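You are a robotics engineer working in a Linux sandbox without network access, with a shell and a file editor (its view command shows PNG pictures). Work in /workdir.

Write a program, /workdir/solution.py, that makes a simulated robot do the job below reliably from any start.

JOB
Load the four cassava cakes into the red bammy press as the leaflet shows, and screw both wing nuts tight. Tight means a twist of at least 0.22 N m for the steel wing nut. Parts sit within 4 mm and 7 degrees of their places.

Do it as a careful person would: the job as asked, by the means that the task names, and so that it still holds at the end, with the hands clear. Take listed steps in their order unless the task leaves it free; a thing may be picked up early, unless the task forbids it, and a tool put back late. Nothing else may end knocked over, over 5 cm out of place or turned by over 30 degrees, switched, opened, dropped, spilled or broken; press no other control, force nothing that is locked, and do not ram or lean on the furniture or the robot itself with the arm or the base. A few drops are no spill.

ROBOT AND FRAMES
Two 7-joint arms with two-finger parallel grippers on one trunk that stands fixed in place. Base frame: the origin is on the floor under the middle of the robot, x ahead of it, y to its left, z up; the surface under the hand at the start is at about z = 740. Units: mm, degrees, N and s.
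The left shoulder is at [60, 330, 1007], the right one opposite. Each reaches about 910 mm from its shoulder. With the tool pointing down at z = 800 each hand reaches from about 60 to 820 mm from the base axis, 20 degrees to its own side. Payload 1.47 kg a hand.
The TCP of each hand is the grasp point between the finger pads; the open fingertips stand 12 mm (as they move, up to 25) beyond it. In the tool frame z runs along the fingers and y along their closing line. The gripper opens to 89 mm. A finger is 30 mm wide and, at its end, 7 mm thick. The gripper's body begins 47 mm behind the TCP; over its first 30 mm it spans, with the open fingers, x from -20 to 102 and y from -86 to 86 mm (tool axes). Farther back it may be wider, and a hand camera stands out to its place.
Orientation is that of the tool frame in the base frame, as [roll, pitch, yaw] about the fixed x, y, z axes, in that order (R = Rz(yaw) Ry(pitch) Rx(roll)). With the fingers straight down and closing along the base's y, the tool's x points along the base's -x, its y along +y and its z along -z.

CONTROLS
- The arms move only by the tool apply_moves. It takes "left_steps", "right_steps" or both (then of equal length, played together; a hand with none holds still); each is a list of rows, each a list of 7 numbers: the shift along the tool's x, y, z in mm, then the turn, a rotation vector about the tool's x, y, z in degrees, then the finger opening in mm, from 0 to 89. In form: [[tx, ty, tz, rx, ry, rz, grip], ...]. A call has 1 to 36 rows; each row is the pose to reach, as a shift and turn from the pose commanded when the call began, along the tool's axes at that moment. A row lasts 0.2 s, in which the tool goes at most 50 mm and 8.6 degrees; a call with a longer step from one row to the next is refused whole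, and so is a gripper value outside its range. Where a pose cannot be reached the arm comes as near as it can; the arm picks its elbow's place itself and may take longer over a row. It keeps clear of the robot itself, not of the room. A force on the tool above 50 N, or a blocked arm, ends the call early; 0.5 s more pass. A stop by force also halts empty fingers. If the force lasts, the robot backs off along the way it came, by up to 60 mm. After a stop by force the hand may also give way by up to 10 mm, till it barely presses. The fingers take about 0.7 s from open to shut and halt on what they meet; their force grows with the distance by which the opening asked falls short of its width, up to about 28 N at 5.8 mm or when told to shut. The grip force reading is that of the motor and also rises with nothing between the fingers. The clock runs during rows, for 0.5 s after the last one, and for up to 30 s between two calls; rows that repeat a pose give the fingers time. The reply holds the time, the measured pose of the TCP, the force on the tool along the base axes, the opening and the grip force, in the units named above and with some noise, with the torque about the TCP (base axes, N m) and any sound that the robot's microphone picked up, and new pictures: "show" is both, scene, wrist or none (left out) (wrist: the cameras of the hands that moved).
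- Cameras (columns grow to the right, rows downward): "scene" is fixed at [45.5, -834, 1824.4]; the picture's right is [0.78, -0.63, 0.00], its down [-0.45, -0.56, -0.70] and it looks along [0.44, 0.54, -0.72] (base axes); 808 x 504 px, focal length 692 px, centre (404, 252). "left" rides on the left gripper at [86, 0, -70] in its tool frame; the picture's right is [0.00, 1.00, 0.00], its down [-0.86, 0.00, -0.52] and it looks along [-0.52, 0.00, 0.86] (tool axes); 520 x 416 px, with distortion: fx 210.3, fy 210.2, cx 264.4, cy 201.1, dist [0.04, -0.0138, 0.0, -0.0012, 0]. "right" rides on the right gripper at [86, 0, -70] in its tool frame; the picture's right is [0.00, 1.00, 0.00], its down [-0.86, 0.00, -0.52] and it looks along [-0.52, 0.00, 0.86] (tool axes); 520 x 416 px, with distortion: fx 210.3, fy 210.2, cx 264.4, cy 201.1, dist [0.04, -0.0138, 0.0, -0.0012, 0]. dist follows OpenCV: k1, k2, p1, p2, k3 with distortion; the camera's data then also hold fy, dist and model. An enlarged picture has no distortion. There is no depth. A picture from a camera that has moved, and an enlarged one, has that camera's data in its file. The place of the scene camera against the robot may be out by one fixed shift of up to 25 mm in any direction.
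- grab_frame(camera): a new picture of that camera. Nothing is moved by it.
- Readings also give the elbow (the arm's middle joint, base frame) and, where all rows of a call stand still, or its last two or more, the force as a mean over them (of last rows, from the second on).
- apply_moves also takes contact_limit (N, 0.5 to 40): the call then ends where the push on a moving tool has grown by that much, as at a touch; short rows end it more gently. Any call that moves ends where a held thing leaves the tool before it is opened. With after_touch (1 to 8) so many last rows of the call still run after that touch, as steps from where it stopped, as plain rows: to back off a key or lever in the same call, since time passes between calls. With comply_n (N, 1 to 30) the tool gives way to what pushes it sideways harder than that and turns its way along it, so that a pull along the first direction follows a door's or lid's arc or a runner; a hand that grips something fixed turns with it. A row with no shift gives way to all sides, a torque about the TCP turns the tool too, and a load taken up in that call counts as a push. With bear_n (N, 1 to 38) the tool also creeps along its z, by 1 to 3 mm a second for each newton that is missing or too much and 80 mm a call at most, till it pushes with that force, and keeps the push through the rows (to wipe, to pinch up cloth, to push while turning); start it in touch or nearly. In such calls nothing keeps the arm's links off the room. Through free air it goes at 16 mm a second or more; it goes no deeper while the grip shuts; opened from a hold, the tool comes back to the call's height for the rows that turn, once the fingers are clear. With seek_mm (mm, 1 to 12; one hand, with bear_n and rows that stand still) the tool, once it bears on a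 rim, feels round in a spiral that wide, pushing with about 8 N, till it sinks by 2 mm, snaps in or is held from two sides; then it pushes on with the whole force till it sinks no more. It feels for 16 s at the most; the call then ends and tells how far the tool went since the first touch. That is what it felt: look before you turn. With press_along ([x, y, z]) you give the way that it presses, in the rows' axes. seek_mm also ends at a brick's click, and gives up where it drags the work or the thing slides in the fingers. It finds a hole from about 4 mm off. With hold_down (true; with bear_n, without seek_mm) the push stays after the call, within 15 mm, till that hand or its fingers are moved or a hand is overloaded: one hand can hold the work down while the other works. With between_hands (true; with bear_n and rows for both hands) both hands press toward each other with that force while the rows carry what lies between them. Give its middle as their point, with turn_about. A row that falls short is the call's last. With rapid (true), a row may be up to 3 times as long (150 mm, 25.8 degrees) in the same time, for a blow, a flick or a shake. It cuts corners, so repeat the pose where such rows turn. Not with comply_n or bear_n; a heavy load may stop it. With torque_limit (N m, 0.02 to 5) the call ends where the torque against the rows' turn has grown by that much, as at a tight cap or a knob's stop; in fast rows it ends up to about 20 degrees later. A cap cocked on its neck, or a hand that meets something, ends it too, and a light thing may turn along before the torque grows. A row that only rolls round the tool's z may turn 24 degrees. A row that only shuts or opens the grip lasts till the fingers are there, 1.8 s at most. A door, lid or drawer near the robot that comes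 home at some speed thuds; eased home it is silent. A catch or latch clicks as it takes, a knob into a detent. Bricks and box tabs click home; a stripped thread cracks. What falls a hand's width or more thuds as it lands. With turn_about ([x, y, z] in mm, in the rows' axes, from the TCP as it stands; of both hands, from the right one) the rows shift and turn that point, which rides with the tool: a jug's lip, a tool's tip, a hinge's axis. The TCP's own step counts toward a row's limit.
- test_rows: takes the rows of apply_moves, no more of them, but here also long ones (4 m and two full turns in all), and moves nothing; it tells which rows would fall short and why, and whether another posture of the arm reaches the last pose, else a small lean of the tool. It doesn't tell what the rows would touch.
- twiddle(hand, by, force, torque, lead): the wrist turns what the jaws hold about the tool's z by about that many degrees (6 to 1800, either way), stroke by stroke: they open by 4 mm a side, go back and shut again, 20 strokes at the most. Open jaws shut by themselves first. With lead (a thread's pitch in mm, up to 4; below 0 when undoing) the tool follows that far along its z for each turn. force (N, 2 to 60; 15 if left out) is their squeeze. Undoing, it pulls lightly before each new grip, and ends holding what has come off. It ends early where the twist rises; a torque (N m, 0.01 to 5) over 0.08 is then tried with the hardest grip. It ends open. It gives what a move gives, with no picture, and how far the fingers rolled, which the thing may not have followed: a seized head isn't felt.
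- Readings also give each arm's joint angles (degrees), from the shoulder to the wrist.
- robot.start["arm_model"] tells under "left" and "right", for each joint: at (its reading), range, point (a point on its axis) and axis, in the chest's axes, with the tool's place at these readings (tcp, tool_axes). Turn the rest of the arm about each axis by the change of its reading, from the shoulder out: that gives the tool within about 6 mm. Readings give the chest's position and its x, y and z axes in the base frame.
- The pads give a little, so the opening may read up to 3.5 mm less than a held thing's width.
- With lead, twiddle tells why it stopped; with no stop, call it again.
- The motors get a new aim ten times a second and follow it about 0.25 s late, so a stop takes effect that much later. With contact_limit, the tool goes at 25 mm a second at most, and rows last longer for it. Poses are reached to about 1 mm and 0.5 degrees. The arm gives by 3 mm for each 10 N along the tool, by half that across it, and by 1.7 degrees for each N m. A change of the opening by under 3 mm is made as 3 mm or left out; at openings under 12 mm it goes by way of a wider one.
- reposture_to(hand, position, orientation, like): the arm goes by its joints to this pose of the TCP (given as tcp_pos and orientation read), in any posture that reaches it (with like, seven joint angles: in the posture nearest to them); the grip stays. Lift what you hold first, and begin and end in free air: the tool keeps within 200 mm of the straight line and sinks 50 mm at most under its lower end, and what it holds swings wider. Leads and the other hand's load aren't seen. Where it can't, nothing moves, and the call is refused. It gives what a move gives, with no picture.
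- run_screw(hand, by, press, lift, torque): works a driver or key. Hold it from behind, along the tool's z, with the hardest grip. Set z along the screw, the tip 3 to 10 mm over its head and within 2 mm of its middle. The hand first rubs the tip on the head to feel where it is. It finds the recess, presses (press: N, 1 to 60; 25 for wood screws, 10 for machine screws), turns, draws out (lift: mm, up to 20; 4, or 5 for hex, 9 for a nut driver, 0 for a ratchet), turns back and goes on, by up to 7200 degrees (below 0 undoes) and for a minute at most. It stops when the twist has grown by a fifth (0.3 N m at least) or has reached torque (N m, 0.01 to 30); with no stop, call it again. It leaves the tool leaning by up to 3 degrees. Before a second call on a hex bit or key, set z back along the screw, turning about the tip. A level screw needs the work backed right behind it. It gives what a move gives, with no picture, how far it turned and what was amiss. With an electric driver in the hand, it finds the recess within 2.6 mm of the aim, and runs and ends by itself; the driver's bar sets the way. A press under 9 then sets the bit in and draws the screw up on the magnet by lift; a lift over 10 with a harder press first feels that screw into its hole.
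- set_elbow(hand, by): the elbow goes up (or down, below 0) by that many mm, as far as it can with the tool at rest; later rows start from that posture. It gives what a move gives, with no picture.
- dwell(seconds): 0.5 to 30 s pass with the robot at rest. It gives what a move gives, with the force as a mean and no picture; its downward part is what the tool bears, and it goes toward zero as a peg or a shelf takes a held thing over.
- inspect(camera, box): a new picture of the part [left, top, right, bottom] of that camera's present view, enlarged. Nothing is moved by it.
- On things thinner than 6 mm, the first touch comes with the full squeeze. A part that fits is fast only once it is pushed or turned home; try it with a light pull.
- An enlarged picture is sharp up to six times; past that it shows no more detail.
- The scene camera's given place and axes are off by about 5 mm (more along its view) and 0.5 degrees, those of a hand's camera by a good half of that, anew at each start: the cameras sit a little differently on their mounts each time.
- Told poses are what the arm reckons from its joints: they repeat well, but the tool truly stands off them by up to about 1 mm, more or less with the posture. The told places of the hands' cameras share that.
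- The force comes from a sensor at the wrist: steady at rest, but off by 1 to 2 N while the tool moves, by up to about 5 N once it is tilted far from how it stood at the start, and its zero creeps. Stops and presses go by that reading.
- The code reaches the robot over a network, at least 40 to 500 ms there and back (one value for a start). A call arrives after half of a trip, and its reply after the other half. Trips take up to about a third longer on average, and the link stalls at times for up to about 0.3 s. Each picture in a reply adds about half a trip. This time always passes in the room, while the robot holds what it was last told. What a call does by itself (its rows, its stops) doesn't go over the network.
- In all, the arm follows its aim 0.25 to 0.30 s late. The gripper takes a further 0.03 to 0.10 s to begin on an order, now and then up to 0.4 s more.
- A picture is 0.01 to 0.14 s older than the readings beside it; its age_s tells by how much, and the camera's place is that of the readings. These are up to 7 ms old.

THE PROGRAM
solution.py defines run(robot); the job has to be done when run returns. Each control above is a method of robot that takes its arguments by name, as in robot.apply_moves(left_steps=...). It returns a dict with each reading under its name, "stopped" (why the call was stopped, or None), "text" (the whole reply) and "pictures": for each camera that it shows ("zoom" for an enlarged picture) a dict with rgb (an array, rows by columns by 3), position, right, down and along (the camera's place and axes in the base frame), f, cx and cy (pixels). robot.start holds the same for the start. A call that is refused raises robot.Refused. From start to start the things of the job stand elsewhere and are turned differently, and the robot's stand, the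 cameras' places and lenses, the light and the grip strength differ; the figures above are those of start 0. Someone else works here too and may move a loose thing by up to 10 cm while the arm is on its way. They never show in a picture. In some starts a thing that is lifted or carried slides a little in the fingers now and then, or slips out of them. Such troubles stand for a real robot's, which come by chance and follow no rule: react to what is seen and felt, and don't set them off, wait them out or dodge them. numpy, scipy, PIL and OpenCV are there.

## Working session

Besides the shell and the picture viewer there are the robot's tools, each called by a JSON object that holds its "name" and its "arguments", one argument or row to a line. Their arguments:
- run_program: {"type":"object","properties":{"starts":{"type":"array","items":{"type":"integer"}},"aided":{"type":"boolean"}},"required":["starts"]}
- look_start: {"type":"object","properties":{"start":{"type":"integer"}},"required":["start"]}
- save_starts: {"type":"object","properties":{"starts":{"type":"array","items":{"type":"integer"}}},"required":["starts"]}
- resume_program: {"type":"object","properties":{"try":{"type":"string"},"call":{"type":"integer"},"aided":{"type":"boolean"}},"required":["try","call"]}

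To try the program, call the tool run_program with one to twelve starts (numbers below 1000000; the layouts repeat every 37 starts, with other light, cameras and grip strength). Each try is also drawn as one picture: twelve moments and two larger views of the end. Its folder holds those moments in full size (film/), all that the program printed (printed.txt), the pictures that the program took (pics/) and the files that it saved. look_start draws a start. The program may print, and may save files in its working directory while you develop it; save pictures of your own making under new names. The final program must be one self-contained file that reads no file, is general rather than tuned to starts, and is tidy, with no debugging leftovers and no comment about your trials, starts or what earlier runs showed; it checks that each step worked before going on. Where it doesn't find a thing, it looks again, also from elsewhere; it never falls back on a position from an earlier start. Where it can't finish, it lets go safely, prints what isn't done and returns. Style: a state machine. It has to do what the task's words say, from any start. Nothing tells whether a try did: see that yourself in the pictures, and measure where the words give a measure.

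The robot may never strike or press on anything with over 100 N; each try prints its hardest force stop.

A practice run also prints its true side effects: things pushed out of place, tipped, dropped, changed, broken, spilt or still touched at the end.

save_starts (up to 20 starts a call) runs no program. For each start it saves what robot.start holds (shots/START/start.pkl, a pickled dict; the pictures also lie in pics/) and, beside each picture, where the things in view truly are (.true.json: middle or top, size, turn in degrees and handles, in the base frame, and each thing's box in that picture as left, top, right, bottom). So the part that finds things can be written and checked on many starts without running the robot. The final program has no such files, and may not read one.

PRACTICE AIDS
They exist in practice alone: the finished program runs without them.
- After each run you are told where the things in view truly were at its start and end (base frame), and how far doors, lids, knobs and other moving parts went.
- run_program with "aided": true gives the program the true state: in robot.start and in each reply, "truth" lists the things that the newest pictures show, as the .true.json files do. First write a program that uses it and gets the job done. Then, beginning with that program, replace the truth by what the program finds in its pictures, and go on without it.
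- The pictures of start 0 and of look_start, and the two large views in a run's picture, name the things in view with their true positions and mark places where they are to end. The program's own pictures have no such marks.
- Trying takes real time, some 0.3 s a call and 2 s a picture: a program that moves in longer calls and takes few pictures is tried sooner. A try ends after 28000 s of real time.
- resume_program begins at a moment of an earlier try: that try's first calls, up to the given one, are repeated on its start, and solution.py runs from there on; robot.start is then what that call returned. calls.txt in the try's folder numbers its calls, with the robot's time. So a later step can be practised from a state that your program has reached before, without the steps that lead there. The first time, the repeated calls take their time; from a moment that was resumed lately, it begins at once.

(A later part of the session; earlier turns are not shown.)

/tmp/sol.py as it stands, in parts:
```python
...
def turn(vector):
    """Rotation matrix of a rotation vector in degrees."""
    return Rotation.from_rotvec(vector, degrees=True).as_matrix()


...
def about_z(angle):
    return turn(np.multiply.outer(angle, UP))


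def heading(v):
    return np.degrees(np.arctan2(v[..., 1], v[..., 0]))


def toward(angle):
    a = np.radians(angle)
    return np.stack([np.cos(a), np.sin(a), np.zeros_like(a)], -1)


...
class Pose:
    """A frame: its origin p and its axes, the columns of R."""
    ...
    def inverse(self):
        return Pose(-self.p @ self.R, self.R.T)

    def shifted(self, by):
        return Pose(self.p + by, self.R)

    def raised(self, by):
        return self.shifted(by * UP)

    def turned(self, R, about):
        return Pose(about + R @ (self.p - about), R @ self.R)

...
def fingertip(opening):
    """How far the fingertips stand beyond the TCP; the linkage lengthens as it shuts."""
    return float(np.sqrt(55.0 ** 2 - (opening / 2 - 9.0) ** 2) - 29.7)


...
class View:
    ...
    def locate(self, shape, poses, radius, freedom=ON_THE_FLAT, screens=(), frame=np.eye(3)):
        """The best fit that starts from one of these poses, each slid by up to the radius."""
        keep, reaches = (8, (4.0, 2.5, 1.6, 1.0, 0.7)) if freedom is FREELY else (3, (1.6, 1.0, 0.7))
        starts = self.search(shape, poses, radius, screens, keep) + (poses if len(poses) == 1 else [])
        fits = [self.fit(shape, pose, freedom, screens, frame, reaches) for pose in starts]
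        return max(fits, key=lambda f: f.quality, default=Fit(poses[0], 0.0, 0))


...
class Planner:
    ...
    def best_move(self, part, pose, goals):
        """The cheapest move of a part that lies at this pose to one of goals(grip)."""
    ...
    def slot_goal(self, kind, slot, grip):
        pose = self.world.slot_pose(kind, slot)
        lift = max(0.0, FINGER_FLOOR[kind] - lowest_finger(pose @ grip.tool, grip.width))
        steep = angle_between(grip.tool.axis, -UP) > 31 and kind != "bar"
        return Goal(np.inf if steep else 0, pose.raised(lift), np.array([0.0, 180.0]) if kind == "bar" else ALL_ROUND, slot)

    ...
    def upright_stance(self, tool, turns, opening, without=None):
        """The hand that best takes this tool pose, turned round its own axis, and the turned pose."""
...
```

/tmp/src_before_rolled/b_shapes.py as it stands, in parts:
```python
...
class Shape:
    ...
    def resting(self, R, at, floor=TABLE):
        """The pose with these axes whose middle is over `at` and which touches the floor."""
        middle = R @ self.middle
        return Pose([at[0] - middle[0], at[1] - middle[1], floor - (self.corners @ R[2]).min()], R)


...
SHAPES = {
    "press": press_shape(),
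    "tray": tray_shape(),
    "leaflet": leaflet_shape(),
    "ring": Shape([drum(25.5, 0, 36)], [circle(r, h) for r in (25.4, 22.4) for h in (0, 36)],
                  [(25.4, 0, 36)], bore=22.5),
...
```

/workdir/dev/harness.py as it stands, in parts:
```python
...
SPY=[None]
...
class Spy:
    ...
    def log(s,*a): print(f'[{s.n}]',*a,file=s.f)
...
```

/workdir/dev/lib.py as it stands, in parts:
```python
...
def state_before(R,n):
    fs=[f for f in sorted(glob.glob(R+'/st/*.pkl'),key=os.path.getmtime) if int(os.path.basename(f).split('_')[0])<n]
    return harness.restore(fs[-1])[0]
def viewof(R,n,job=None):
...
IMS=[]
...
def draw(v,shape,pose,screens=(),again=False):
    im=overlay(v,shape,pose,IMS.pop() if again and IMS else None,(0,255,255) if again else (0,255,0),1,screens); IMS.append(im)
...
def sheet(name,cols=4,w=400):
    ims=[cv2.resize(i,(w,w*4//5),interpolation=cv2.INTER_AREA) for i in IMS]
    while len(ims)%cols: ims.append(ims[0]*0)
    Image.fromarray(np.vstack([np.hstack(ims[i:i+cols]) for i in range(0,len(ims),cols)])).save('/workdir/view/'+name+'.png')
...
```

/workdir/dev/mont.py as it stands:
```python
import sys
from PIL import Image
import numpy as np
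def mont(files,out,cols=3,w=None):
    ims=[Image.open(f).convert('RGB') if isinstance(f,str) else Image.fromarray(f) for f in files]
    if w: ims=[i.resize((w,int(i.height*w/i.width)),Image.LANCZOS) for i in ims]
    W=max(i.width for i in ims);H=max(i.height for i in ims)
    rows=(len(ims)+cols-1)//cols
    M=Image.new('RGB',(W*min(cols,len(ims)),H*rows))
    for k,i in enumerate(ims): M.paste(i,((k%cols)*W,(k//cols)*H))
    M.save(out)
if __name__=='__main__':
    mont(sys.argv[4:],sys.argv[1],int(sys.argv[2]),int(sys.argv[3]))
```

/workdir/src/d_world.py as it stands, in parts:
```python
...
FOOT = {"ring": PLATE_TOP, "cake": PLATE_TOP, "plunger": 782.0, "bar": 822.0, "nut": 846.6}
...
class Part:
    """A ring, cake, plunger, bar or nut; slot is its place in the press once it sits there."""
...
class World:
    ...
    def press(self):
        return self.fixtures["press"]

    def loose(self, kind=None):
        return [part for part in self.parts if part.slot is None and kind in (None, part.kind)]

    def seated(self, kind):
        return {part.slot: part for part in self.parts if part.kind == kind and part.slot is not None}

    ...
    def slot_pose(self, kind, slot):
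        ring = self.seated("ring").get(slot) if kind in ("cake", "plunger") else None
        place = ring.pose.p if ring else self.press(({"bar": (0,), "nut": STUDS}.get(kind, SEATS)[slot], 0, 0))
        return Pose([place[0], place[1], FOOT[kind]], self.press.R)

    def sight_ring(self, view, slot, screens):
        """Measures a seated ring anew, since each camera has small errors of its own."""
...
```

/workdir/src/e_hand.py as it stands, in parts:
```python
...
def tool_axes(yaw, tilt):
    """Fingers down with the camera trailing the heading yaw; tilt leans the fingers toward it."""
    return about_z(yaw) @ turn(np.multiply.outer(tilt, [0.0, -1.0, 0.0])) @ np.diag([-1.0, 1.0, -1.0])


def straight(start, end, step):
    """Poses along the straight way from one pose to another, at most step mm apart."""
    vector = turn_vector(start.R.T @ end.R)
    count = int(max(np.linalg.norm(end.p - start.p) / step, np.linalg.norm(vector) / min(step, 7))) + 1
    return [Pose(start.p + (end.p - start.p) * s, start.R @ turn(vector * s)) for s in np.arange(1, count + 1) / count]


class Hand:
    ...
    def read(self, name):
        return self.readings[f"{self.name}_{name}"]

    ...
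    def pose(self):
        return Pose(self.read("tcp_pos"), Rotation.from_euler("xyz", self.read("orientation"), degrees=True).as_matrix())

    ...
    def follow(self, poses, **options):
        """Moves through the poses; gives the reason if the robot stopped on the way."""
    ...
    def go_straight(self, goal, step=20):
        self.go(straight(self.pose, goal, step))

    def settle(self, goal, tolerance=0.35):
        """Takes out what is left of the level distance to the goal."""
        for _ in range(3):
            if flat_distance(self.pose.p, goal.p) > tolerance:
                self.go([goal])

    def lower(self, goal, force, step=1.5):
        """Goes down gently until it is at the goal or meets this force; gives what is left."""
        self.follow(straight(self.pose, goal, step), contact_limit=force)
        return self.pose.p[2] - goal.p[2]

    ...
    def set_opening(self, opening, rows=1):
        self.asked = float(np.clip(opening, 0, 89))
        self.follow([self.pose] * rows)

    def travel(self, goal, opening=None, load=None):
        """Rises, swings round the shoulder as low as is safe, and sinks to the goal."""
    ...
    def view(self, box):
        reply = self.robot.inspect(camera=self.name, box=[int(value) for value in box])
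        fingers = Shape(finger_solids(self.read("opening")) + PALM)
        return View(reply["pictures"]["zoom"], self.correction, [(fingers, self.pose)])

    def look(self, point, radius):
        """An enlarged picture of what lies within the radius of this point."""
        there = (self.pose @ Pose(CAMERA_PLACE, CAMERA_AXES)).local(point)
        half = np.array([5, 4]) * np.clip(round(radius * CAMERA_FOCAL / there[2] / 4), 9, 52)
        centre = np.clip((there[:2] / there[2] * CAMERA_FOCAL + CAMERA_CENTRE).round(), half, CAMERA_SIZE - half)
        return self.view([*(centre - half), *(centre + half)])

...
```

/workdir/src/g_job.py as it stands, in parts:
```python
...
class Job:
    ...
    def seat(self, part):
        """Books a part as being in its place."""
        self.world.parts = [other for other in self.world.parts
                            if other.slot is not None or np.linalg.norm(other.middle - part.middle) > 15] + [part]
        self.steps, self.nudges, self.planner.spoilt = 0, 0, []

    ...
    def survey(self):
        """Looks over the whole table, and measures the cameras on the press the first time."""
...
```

```bash
cd /workdir; sed -n 1,94p src/b_shapes.py; cat > dev/wedgetest.py <<'E'
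import sys; sys.path.insert(0,'/workdir/dev')
from lib import *
def note(*a): pass
import lib
def leaning(world,view,slot,name):
    ring=world.seated("ring")[slot]; shape=SHAPES[name]
    poses=[SHAPES["cake"].resting(turn(lean*toward(float(way))),ring.pose.p,PLATE_TOP) for lean in (14,22,30,38) for way in range(0,360,15)]
    return view.locate(shape,poses,1.5,(1.5,1.5,1.5,5,5,0.01),[(ring.shape,ring.pose)])
cases=[('028_start129',127),('028_start129',134),('028_start129',136),('028_start113',128),('028_start113',136),('028_start113',138),('028_start124',179),('028_start124',187),('028_start124',189),('028_start79',146),('027_start89',221),('028_start125',145),('028_start127',159),('028_start152',114),('028_start152',160),('028_start129',112)]
import re
for r,n in cases:
    R='/workdir/runs/'+r; job=state_before(R,n); v=viewof(R,n,job)
    ls=[l for l in open(R+'/log.txt') if l.startswith(f'[{n}] # in slot cake')]
    slot=int(ls[-1].split()[5])
    lib.IMS.clear() if False else None
    k=len(IMS); job.world.sight_ring(v,slot,[]); del IMS[k:]
    out=[]
    for name in ("cake top","cake"):
        t=time.time(); f=leaning(job.world,v,slot,name)
        out.append(f"{name}: q {f.quality:.2f} n {f.count} lean {f.pose.lean:.0f} way {heading(f.pose.axis):.0f} z {f.pose(SHAPES['cake'].middle)[2]:.1f} {time.time()-t:.1f}s")
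    print(r,n,ls[-1].split('cake')[1].strip(),'|',' | '.join(out))
    draw(v,SHAPES['cake'],f.pose,[(job.world.seated("ring")[slot].shape,job.world.seated("ring")[slot].pose)])
sheet('wedge2',4,450)
E
python dev/wedgetest.py | grep -v target
```

```text
# ---------------------------------------------------------------- shapes of the parts

def prism(corners, low, high, axes=(0, 1, 2)):
    """A convex polygon (counterclockwise) drawn out from low to high, as (planes, corners)."""
    corners = np.array(corners, float)
    along = unit(np.roll(corners, -1, 0) - corners)
    out = np.c_[along[:, 1], -along[:, 0]]
    normals = np.vstack([np.c_[out, np.zeros(len(out))], UP, -UP])
    offsets = np.r_[(out * corners).sum(1), high, -low]
    points = np.vstack([np.c_[corners, np.full(len(corners), h)] for h in (low, high)])
    order = np.argsort(axes)
    return (normals[:, order], offsets), points[:, order]


def block(x, y, z):
    return prism([(x[0], y[0]), (x[1], y[0]), (x[1], y[1]), (x[0], y[1])], *z)


def drum(radius, low, high, x=0.0, y=0.0):
    return prism(toward(np.arange(0.0, 360.0, 15.0))[:, :2] * radius + (x, y), low, high)


def circle(radius, height, x=0.0):
    angles = np.linspace(0, 360, int(np.clip(radius * 3, 20, 60)), endpoint=False)
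    return toward(angles) * radius + (x, 0, height), toward(angles + 90)


def segment(a, b, spacing=1.5):
    a, b = np.array(a, float), np.array(b, float)
    count = max(1, int(np.linalg.norm(b - a) / spacing))
    share = (np.arange(count)[:, None] + 0.5) / count
    return a + (b - a) * share, np.tile(unit(b - a), (count, 1))


class Shape:
    """A thing's convex pieces and the edges that a camera sees; z is its axis, its foot at z = 0."""

    def __init__(self, solids, edges=(), walls=(), bore=0.0):
        self.solids, self.walls, self.bore = solids, walls, bore
        self.edges = list(edges)
        self.corners = np.vstack([s[1] for s in solids])
        self.low, self.high = self.corners.min(0), self.corners.max(0)
        self.middle = (self.low + self.high) / 2
        self.size = np.linalg.norm(self.corners - self.middle, axis=1).max()

    def hides(self, points, eye):
        """Which points lie behind or inside it, seen from the eye (all in its own frame)."""
        result, rays = np.zeros(len(points), bool), eye - points
        for (normals, offsets), _ in self.solids:
            room, rate = offsets - 0.3 - points @ normals.T, rays @ normals.T
            reach = room / np.where(np.abs(rate) < 1e-9, 1e-9, rate)
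            result |= np.where(rate < 0, reach, 0).max(1).clip(0) < np.where(rate >= 0, reach, 1).min(1).clip(max=1)
        if self.bore:
            shares = [np.clip((z - points[:, 2:]) / (rays[:, 2:] + 1e-9), 0, 1) for z in (0, self.high[2])]
            result &= np.maximum(*[flat_norm(points + share * rays) for share in shares]) > self.bore + 0.1
        return result

    def outline(self, pose, eye, screens=()):
        """Edge points and their tangents in its own frame, without those that are hidden."""
        here, edges = pose.local(eye), list(self.edges)
        spacing = max(2.0, 0.7 / (flat_norm(unit(here)) + 1e-6))
        for radius, low, high in self.walls:
            span = np.degrees(np.arccos(min(1.0, radius / (flat_norm(here) + 1e-6))))
            for side in (-span, span) if span > 45 else ():
                foot = toward(heading(here) + side) * radius
                edges.append(segment(foot + low * UP, foot + high * UP, spacing))
        points, tangents = (np.vstack(column) for column in zip(*edges))
        seen = ~self.hides(points, here)
        for shape, place in screens:
            seen[seen] = ~shape.hides(place.local(pose(points[seen])), place.local(eye))
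        return points[seen], tangents[seen]

    def distance(self, points, limit):
        """Distance of points in the thing's frame from it, up to the limit; never too long."""
        result = np.full(len(points), float(limit))
        for (normals, offsets), corners in self.solids:
            near = ((points > corners.min(0) - limit) & (points < corners.max(0) + limit)).all(1)
            result[near] = np.minimum(result[near], (points[near] @ normals.T - offsets).max(1, initial=-99))
        return result

    def resting(self, R, at, floor=TABLE):
        """The pose with these axes whose middle is over `at` and which touches the floor."""
        middle = R @ self.middle
        return Pose([at[0] - middle[0], at[1] - middle[1], floor - (self.corners @ R[2]).min()], R)


def nut_shape():
    wing = np.array([(8.0, 1.0), (12.7, 2.3), (19.75, 13.0), (19.75, 20.0), (17.0, 22.8),
                     (13.3, 21.8), (8.0, 10.3)])
    solids = [drum(9.0, 0, 12)]
    edges = [circle(r, h) for r in (9.0, 4.25) for h in (0, 12)]
    for side in (1, -1):
028_start129 127 2 0.4 47 [-0.63 -2.1   0.12] lean 0.2 | cake top: q 0.64 n 58 lean 11 way -113 z 776.3 0.1s | cake: q 0.56 n 48 lean 19 way -172 z 777.8 0.2s
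028_start129 134 2 0.49 43 [-0.63 -2.02  0.05] lean 0.2 | cake top: q 0.60 n 58 lean 12 way 175 z 775.5 0.1s | cake: q 0.55 n 65 lean 12 way 172 z 775.6 0.2s
028_start129 136 2 0.38 40 [ 2.23 -0.9   0.42] lean 0.1 | cake top: q 0.53 n 58 lean 16 way 161 z 776.6 0.1s | cake: q 0.43 n 63 lean 11 way -149 z 776.4 0.2s
028_start113 128 2 0.49 45 [-1.11 -2.14 -0.42] lean 0.2 | cake top: q 0.71 n 31 lean 39 way 148 z 780.8 0.1s | cake: q 0.61 n 70 lean 14 way -10 z 776.7 0.1s
028_start113 136 2 0.3 47 [-1.4  -1.93  0.33] lean 0.0 | cake top: q 0.82 n 38 lean 23 way 14 z 777.5 0.1s | cake: q 0.77 n 47 lean 23 way -2 z 777.6 0.2s
028_start113 138 2 0.71 58 [-0.56 -3.16  0.79] lean 0.7 | cake top: q 0.90 n 48 lean 11 way -26 z 775.4 0.1s | cake: q 0.86 n 49 lean 21 way -10 z 777.7 0.2s
028_start124 179 0 0.31 39 [ 0.29 -0.33 -0.1 ] lean 0.0 | cake top: q 0.68 n 38 lean 23 way -177 z 777.5 0.1s | cake: q 0.60 n 48 lean 21 way -159 z 776.9 0.2s
028_start124 187 0 0.47 38 [0.19 0.47 0.  ] lean 0.1 | cake top: q 0.69 n 58 lean 14 way -145 z 776.1 0.1s | cake: q 0.63 n 67 lean 15 way -141 z 776.2 0.2s
028_start124 189 0 0.47 58 [-0.66 -1.15  0.23] lean 0.2 | cake top: q 0.55 n 58 lean 21 way -163 z 778.0 0.1s | cake: q 0.55 n 69 lean 23 way -159 z 778.3 0.2s
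028_start79 146 1 0.68 44 [ 0.24 -2.19  0.61] lean 0.4 | cake top: q 1.00 n 58 lean 15 way -126 z 776.0 0.1s | cake: q 0.96 n 69 lean 15 way -126 z 776.0 0.2s
027_start89 221 2 0.69 58 [ 1.3  -2.32  1.53] lean 0.7 | cake top: q 1.00 n 38 lean 15 way 151 z 775.7 0.1s | cake: q 0.96 n 48 lean 15 way 151 z 775.7 0.1s
028_start125 145 2 0.78 40 [-1.07 -1.06  0.53] lean 0.5 | cake top: q 0.91 n 32 lean 30 way 163 z 779.0 0.1s | cake: q 0.84 n 49 lean 35 way 166 z 780.4 0.2s
028_start127 159 2 0.79 39 [-1.37 -0.67  0.79] lean 0.6 | cake top: q 0.97 n 30 lean 38 way 134 z 780.4 0.1s | cake: q 0.88 n 33 lean 14 way 144 z 775.4 0.2s
028_start152 114 0 0.62 40 [-0.2  -0.06  0.24] lean 0.2 | cake top: q 0.74 n 31 lean 39 way 45 z 781.0 0.1s | cake: q 0.64 n 44 lean 33 way 45 z 779.4 0.2s
028_start152 160 1 0.68 41 [-0.03 -0.27  0.41] lean 0.1 | cake top: q 0.87 n 31 lean 39 way 59 z 781.2 0.1s | cake: q 0.70 n 43 lean 14 way 8 z 774.4 0.2s
028_start129 112 0 1.0 42 [-1.32 -1.33 -0.4 ] lean 0.2 | cake top: q 0.90 n 31 lean 30 way 105 z 779.3 0.1s | cake: q 0.90 n 31 lean 30 way 104 z 779.3 0.2s
```

View /workdir/view/wedge2.png

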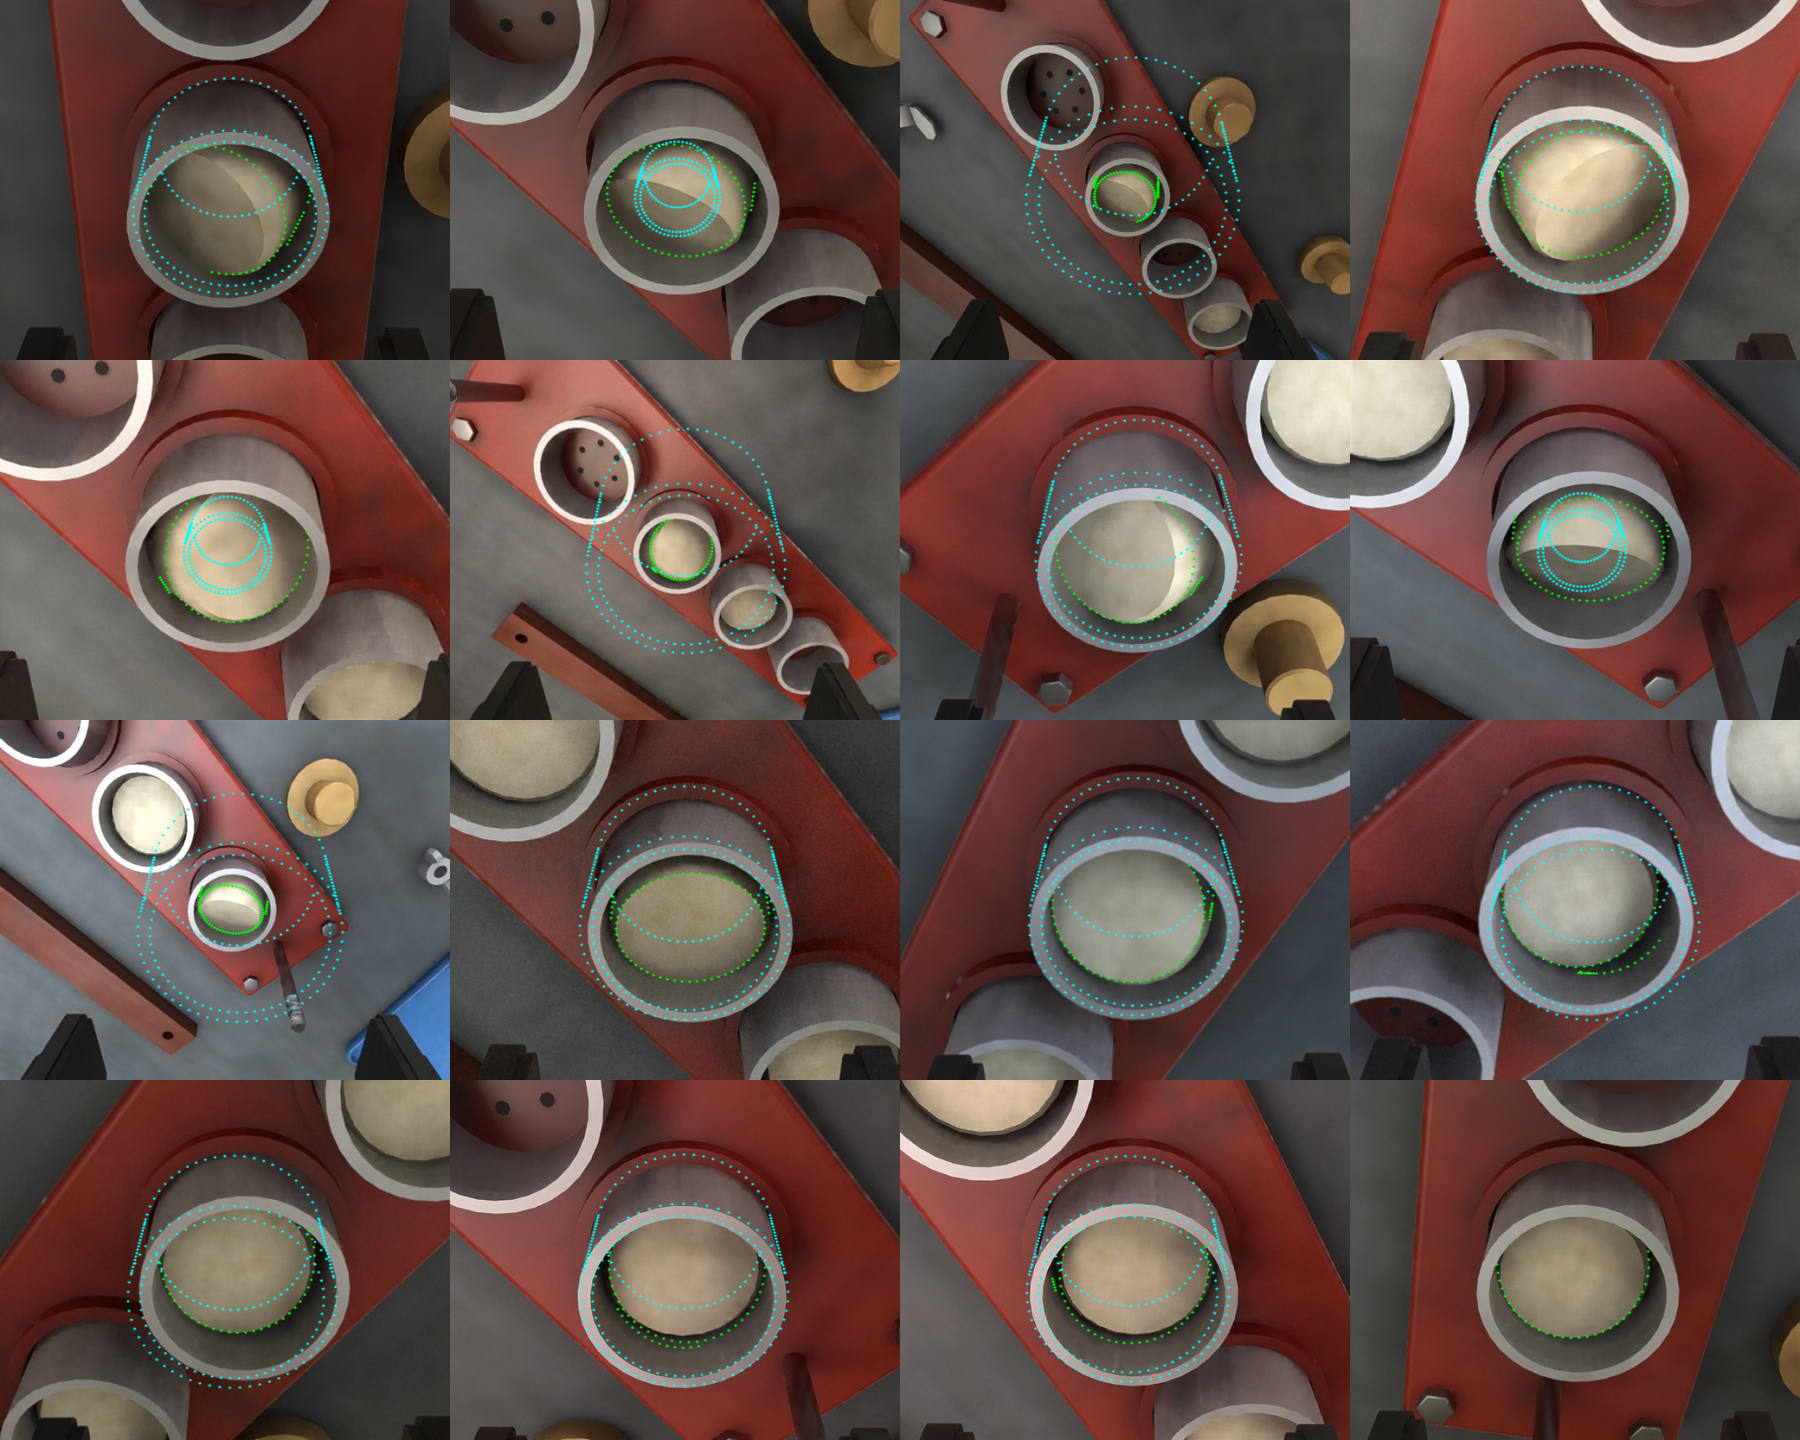

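```bash
cd /workdir; cat dev/res.sh; cat solution.py; cat dev/exp_nut.py | head -40; sed -n 135,295p src/f_plan.py
```

```text
#!/bin/bash
# res.sh [pickle] [kinds] -> writes the dev solution.py, resuming from that state / only those kinds
cp /workdir/dev/devsol.py /workdir/solution.py
[ -n "$1" ] && sed -i "s#^RESUME=None#RESUME='$(realpath $1)'#" /workdir/solution.py
[ -n "$2" ] && sed -i "s#^ONLY=None#ONLY='$2'#" /workdir/solution.py
grep -E '^(RESUME|ONLY)' /workdir/solution.py
import sys; sys.path.insert(0,'/workdir/dev')
import harness
from harness import *
sources(globals()); harness.NS=globals()
RESUME=None
ONLY=None
if ONLY:
    Job.next_kind=lambda self: next((k for k in ONLY.split(',') if self.world.free_slots(k)),None)
    Job.screw=lambda self: None
    Job.finish=lambda self: print('left',[k for k in ONLY.split(',') if self.world.free_slots(k)])
def run(robot):
    robot=Spy(robot)
    if RESUME:
        old,state=restore(RESUME)
        fresh=Job.__new__(Job); r=type('R',(),{'start':old.hands[0].readings})(); Job.__init__(fresh,r)
        for k,v in vars(fresh).items():
            if not hasattr(old,k): setattr(old,k,v)
        for h,g in zip(old.hands,fresh.hands):
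            h.parking=g.parking
            for k,v in vars(g).items():
                if not hasattr(h,k): setattr(h,k,v)
        for p in old.world.parts:
            if not hasattr(p,'propped'): p.propped=False
        old.run(state)
    else: Job(robot).run()
    print('real',round(time.time()-robot.t0),round(robot.real),'calls',robot.n)
VAR=[None]
def _sg(self, part, grip, spots):
    axes = LEANING_AXES @ grip.tool.R.T
    rests = angle_between(axes[..., 2], UP)
    side=(VAR[0] or (16,))[0] if abs(grip.width-36.9)<.5 else 0
    costs = 0.8 * rests + 999*(np.abs(LEANINGS[:, 1])!=side)
    return [self.table_goal(part, axes[index], spot, grip, cost=cost + costs[index]) for index in costs.argsort()[:1] if rests[index] < (44 if side<16 and grip.width<38 else 37) for cost, spot in spots]
_nh=nut_holds
def nut_holds(pose):
    hs=_nh(pose)
    if VAR[0] is None: return hs
    return [hs[0]._replace(shifts=(VAR[0][1],-VAR[0][1]))]
Planner.standing_goals=_sg
def EXP(job):
    job.survey(); w=job.world; nut=SHAPES['nut']; pl=job.planner
    part=max(w.loose('nut'),key=lambda p:p.middle[1]); other=[p for p in w.loose('nut') if p is not part][0]
    seed=int(abs(part.middle[0]*100)); rng=np.random.default_rng(seed)
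    V=[(16,5,5),(8,5,5),(8,5,10),(16,5,10),(8,9,10)]; k=seed%5; t0=time.time(); at=part.middle
    def play():
        st='fetch'
        while st not in('choose','survey'):
            try: st=getattr(job,st)()
            except Trouble as e: note('TROUBLE',e); job.misses+=1; st='recover'
    while time.time()-t0<900:
        ns=[p for p in w.loose('nut') if flat_distance(p.middle,other.middle)>15]
        if not ns: VAR[0]=None; job.survey(); continue
        part=ns[0]; pl.known={}; pl.spoilt=[]; job.misses=0; spots=pl.spots(part,part.middle)[:2]
        rolled=abs(part.pose.R[2,0])>.19
        if part.upright or (not rolled and part.pose.lean<105):
            VAR[0]=None; moves=[]
            for a,fl in product(rng.permutation(12)*30.,(0.,180.)):
                R=about_z(a)@turn([90,0,0])@about_z(fl); m=pl.best_move(part,part.pose,lambda g:[pl.table_goal(part,R,spots[0][1],g,np.zeros(1))] if g.width>39 and angle_between(R@g.tool.axis,-UP)<59 else [])
                if m and m.hand.slack(*(lambda p:(p.p,p.R))(grip_pose(spots[0][1],heading(R[:,2])+180,5,740,39)))>10: moves.append(m); break
            job.move=moves[0] if moves else pl.detour(part); play(); continue
        VAR[0]=V[k%5]; TILTS_=globals()['TILTS']
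        if rolled: globals()['TILTS']=(VAR[0][2],)
        job.move=pl.onward(part,part.pose,spots); globals()['TILTS']=TILTS_
        if not job.move: VAR[0]=None; pl.known={}; job.move=pl.detour(part); note('no stand-up'); k+=1; play(); continue
        m=job.move; P=m.place@m.pick.inverse()@part.pose; before=(round(part.pose.lean),round(np.degrees(np.arcsin(part.pose.R[2,0]))))
        k+=rolled; play()
            self.known[key] = grips(part.kind, pose)
        for grip in self.known[key]:
            if best and grip.cost + 15 > best.cost:
                break
            targets = goals(grip)
            for hand in self.hands if targets else ():
                for gap, cost in ((7, 0), (4, 15)):
                    picks = self.stances(hand, pose @ grip.tool, pose.p, turns, grip.width + 2 * gap, part)
                    if np.isfinite(picks[0]).any():
                        break
                else:
                    continue
                twists = hand.twist_of(*picks[1:])
                starts = grip.cost + cost + picks[0] + 0.02 * np.abs(twists - hand.twist)
                for goal in targets:
                    places = self.stances(hand, goal.pose @ grip.tool, goal.pose.p, goal.turns, grip.width + 8, part)
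                    totals = (starts[:, None] + goal.cost + places[0]
                              + 0.05 * np.abs(twists[:, None] - hand.twist_of(*places[1:])))
                    i, j = np.unravel_index(totals.argmin(), totals.shape)
                    if totals[i, j] < (best.cost if best else np.inf):
                        best = Move(totals[i, j], hand, part, grip.width, grip.width + 2 * gap,
                                    Pose(picks[1][i], picks[2][i]), Pose(places[1][j], places[2][j]), goal.slot)
        return best

    def slot_goal(self, kind, slot, grip):
        pose = self.world.slot_pose(kind, slot)
        lift = max(0.0, FINGER_FLOOR[kind] - lowest_finger(pose @ grip.tool, grip.width))
        steep = angle_between(grip.tool.axis, -UP) > 31 and kind != "bar"
        return Goal(np.inf if steep else 0, pose.raised(lift), np.array([0.0, 180.0]) if kind == "bar" else ALL_ROUND, slot)

    def table_goal(self, part, R, spot, grip, turns=ALL_ROUND, cost=0.0):
        pose = part.shape.resting(R, spot, self.world.floor(spot))
        lift = max(0.0, self.world.floor(spot) + 1.5 - lowest_finger(pose @ grip.tool, grip.width))
        return Goal(cost + 3 * lift, pose.raised(lift), turns, None)

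    def spots(self, part, near):
        """Open places on the table, the best first."""
        grid = disc(480, 30) + self.world.press.p + 12 * UP
        grid = grid[self.world.on_table(grid, 70) & (grid[:, 0] > 340) & (grid[:, 0] < self.world.press.p[0] + 120)]
        room = self.world.distance(grid, 110, part)
        reach = np.min([flat_norm(grid - hand.shoulder) for hand in self.hands], axis=0)
        costs = (0.4 * (110 - room) + 0.03 * (flat_norm(grid - near) + flat_norm(grid - self.world.press.p))
                 + 0.1 * np.maximum(0, np.abs(reach - 500) - 80))
        chosen = []
        for index in np.argsort(costs):
            if room[index] > part.shape.size + 12 and all(flat_distance(grid[index], s) > 70 for _, s in chosen):
                chosen.append((costs[index], grid[index]))
        return chosen[:20]

    def standing_goals(self, part, grip, spots):
        """Ways to put a part down so nearly upright that it settles on its foot."""
        axes = LEANING_AXES @ grip.tool.R.T
        rests = angle_between(axes[..., 2], UP)
        costs = 0.8 * rests + 2 * np.maximum(0, rests - 28) + 0.5 * np.abs(LEANINGS[:, 1])
        return [self.table_goal(part, axes[index], spot, grip, cost=cost + costs[index])
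                for index in costs.argsort()[:4] if rests[index] < 37 for cost, spot in spots]

    def onward(self, part, pose, spots):
        """The move that sets an upright part in, or that stands a fallen one up."""
        def goals(grip):
            if pose.lean < 25:
                return [self.slot_goal(part.kind, slot, grip) for slot in self.world.free_slots(part.kind)]
            return self.standing_goals(part, grip, spots)

        return self.best_move(part, pose, goals)

    def replan(self, move, held, to_slot):
        """A new goal for a part that has shifted in the fingers, or that would not go in."""
        self.known = {}
        hand, part, grip = move.hand, move.part, Grip(0, held.inverse(), move.width)
        pose = hand.pose @ held
        spots = self.spots(part, pose.p)[:6]
        choices = ([self.slot_goal(part.kind, move.slot, grip)] if to_slot else [],
                   self.standing_goals(part, grip, spots),
                   [self.table_goal(part, pose.R, spot, grip, cost=cost) for cost, spot in spots])
        for goals in choices:
            moves = []
            for goal in goals:
                costs, positions, axes = self.stances(hand, goal.pose @ grip.tool, goal.pose.p, goal.turns, move.width + 8)
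                costs = costs + goal.cost + 0.1 * np.abs(hand.twist_of(positions, axes) - hand.twist)
                best = costs.argmin()
                moves.append(move._replace(cost=costs[best], place=Pose(positions[best], axes[best]), slot=goal.slot))
            if any(np.isfinite(option.cost) for option in moves):
                return min(moves, key=lambda option: option.cost)
        return None

    def upright_stance(self, tool, turns, opening, without=None):
        """The hand that best takes this tool pose, turned round its own axis, and the turned pose."""
        self.known, options = {}, []
        for hand in self.hands:
            costs, positions, axes = self.stances(hand, tool, tool.p, turns, opening, without)
            costs = (costs + 0.1 * np.abs(hand.twist_of(positions, axes) - 180 - 30 * hand.side)
                     + 0.02 * flat_distance(tool.p, hand.pose.p))
            options.append((costs.min(), hand, Pose(positions[costs.argmin()], axes[costs.argmin()])))
        cost, hand, pose = min(options, key=lambda option: option[0])
        if not np.isfinite(cost):
            raise Trouble("neither hand can stand upright there")
        return hand, pose

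    def detour(self, part):
        """A move to another place on the table from which the part can go on."""
        fallback, attitudes = None, [part.pose]
        if part.kind == "nut" and not part.upright and not roll_of(part.pose):
            # On its hub alone a nut rolls away; tipped onto both wings it lies still.
            attitudes.insert(0, stood_up(part.pose, FALLEN["nut"][-1][0]))
        spots = [spot for _, spot in self.spots(part, part.middle)
                 if not part.upright or flat_distance(spot, part.middle) > 40]
        for attitude, spot in product(attitudes, spots[:20 if part.upright else 4]):
            moves = []
            for angle in [0.0] if part.upright else np.arange(0.0, 360.0, 30.0):
                R, turns = about_z(angle) @ attitude.R, ALL_ROUND if part.upright else np.zeros(1)
                move = self.best_move(part, part.pose, lambda grip: [self.table_goal(part, R, spot, grip, turns)])
                after = move and self.onward(part, part.shape.resting(move.place.R @ move.pick.R.T @ part.pose.R, spot), [(0, spot)])
                fallback = fallback or move
                if after:
                    moves.append(move._replace(cost=move.cost + 0.3 * after.cost))
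            if moves:
                return min(moves, key=lambda move: move.cost)
        return fallback

    def roundabout(self, part):
        """A move over the table for a part that cannot go straight into the press."""
        move = None if part.upright else self.onward(part, part.pose, self.spots(part, part.middle)[:5])
        if move and move.cost < LAST_RESORT:
            return move
        return min(filter(None, (move, self.detour(part))), key=lambda move: move.cost, default=None)

    def plan(self, kind):
        """The next move that brings a part of this kind nearer to its place, if there is one."""
        self.known = {}
        parts, slots = self.world.loose(kind), self.world.free_slots(kind)
        moves = [[self.best_move(part, part.pose, lambda grip: [self.slot_goal(kind, slot, grip)])
                  if part.upright else None for slot in slots] for part in parts]
        costs = np.array([[move.cost if move else 500 for move in row] for row in moves])
        chosen = [moves[i][j] for i, j in zip(*linear_sum_assignment(costs)) if moves[i][j]]
        if chosen:
            return min(chosen, key=lambda move: move.cost + 0.02 * flat_distance(move.pick.p, move.hand.pose.p))
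        for way in (self.roundabout, self.make_room):
            for part in parts:
                move = way(part)
                if move:
                    return move
        return None

    def make_room(self, part):
        """A move that takes a neighbour away from a part that no grip fits."""
        def gap(other):
            return part.shape.distance(part.pose.local(other.middle[None]), 999)[0] - other.shape.size

        for other in sorted((other for other in self.world.loose() if other is not part), key=gap)[:4]:
            if other.kind != "bar" and gap(other) < 60:
                far = [spot for _, spot in self.spots(other, other.middle)
                       if flat_distance(spot, part.middle) > part.shape.size + 120]
                move = self.best_move(other, other.pose, lambda grip: [
                    self.table_goal(other, other.pose.R, spot, grip) for spot in far[:5]])
                if move:
                    return move
        return None
```

```bash
cd /workdir; cat > dev/exp_cake.py <<'E'
def TRUE(kind,near):
    ts=[t for t in SPY[0].seen if t['name'].endswith(kind)]
    return min(ts,key=lambda t:np.linalg.norm(np.array(t['centre'][:2])-near[:2]))
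def untwist(job,slot):
    hand=job.hand; seat=job.world.slot_pose('cake',slot)
    flat=Pose([*seat.p[:2],FOOT['plunger']+fingertip(0)],tool_axes(0.,0.))
    hand,tool=job.planner.upright_stance(flat.raised(30),ALL_ROUND,20); job.use(hand)
    hand.travel(tool,0); hand.settle(tool)
    for force in (2.5,3.5,4.5):
        left=hand.lower(tool.raised(-31),2,0.7); t=TRUE('cake',seat.p); note('RECOVER touch left',round(left,1),t['centre'],t['tilt'])
        if t['tilt']<3: break
        here=Pose([*tool.p[:2],hand.pose.p[2]],tool.R)
        angles=list(range(8,49,8))+list(range(40,-49,-8))+list(range(-40,1,8))
        hand.follow([here.turned(about_z(float(a)),here.p) for a in angles],bear_n=force)
        t=TRUE('cake',seat.p); note('RECOVER twist',force,'left',round(hand.pose.p[2]-flat.p[2],1),t['centre'],t['tilt'],TRUE('ring',seat.p)['centre'])
        if t['tilt']<3: break
    hand.go_straight(tool.raised(25),12); hand.set_opening(70)
    return TRUE('cake',seat.p)['tilt']<3
def EXP(job,seconds=1150):
    job.survey(); w=job.world; pl=job.planner; pl.hands=job.hands[:1]; hand=job.hands[0]
    rng=np.random.default_rng(int(abs(w.press.p[1]*100))); k=int(rng.integers(4))
    def play(st,until):
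        while st not in until: st=getattr(job,st)()
        return st
    def plan(part,slot):
        pl.known={}; pl.spoilt=[]
        m=pl.best_move(part,part.pose,lambda g:[pl.slot_goal(part.kind,slot,g)._replace(turns=ALL_ROUND[rng.random(36)<.4])]); job.misses=0
        return m
    def first(kind,slot):
        for _ in range(5):
            ms=[m for m in (plan(p,slot) for p in w.loose(kind) if p.upright) if m]
            job.move=min(ms,key=lambda m:m.cost)
            if play('fetch',('carry','choose','search'))=='carry': return
    def blind(part,slot):
        job.move=m=plan(part,slot)
        hand.travel(m.pick.raised(45),m.opening); hand.lower(m.pick,6,4)
        for o in CAKE_OPENINGS[1:] if part.kind=='cake' else (m.width-9,): hand.set_opening(o,rows=3)
        w.parts.remove(part); across=hand.pose.R[:,1]
        job.held=hand.pose.inverse()@part.pose.shifted(across*dot(hand.pose.p-m.pick.p,across))
    def up():
        job.held,start=None,hand.pose
        hand.go(straight(start,start.raised(12),4)+straight(start.raised(12),start.raised(50),16))
    a,b=1,2
    first('ring',a); play('carry',('choose',)); cake=None; t0=time.time()
    while time.time()-t0<seconds:
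        v='ABCD'[k%4]; k+=1
        HOLD['cake']=(21,13,42) if v=='D' else (17,9,42)
        if cake is None: first('cake',a)
        else: blind(cake,a)
        play('carry',('release',))
        ring=w.seated('ring')[a]; c0=np.array(TRUE('cake',ring.pose.p)['centre'])-TRUE('ring',ring.pose.p)['centre']; op=(hand.read('opening'),hand.read('gripper_force'))
        for o in {'A':(50,),'B':(44,),'C':(40.5,43.5),'D':(44,)}[v]: hand.set_opening(o)
        t1=TRUE('cake',ring.pose.p)
        if v!='A': hand.set_opening(52)
        up(); t=TRUE('cake',ring.pose.p)
        note('DROP',v,op,'from',c0,'first',t1['centre'][2],t1['tilt'],'then',t['centre'][2],t['tilt'])
        if t['tilt']>3:
            hand.look(ring.pose.p+11*UP,50)
            if not untwist(job,a): note('GIVE UP'); return
            t=TRUE('cake',ring.pose.p)
        ring.slot=None; HOLD['cake']=(17,9,42)
        blind(ring,b)
        cake=Part('cake',Pose([*t['centre'][:2],PLATE_TOP])); w.parts.append(cake)
        play('carry',('release',)); hand.set_opening(59); up()
        w.parts.append(Part('ring',w.slot_pose('ring',b),slot=b))
        cake.pose=Pose([*TRUE('cake',cake.pose.p)['centre'][:2],PLATE_TOP])
        a,b=b,a
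def run(robot):
    robot=Spy(robot)
    try: EXP(Job(robot))
    except Exception: note('END',traceback.format_exc()[-400:])
E
dev/res.sh; cat dev/exp_cake.py >> solution.py; sed -n 108,135p src/d_world.py
```

```text
RESUME=None
ONLY=None
    return pose.turned(turn(unit(np.cross(pose.axis, UP)) * (pose.lean - rest)), pose.p)


class Part:
    """A ring, cake, plunger, bar or nut; slot is its place in the press once it sits there."""

    def __init__(self, kind, pose, sharpness=0.0, slot=None, propped=False):
        self.kind, self.shape, self.pose = kind, SHAPES[kind], pose
        self.sharpness, self.slot, self.propped, self.last_view = sharpness, slot, propped, None

    @property
    def middle(self):
        return self.pose(self.shape.middle)

    @property
    def upright(self):
        return self.pose.lean < 25


class World:
    """The press, the tray, the leaflet and the parts, as the pictures have shown them."""

    def __init__(self):
        self.fixtures, self.parts = {}, []

    @property
    def press(self):
        return self.fixtures["press"]
```

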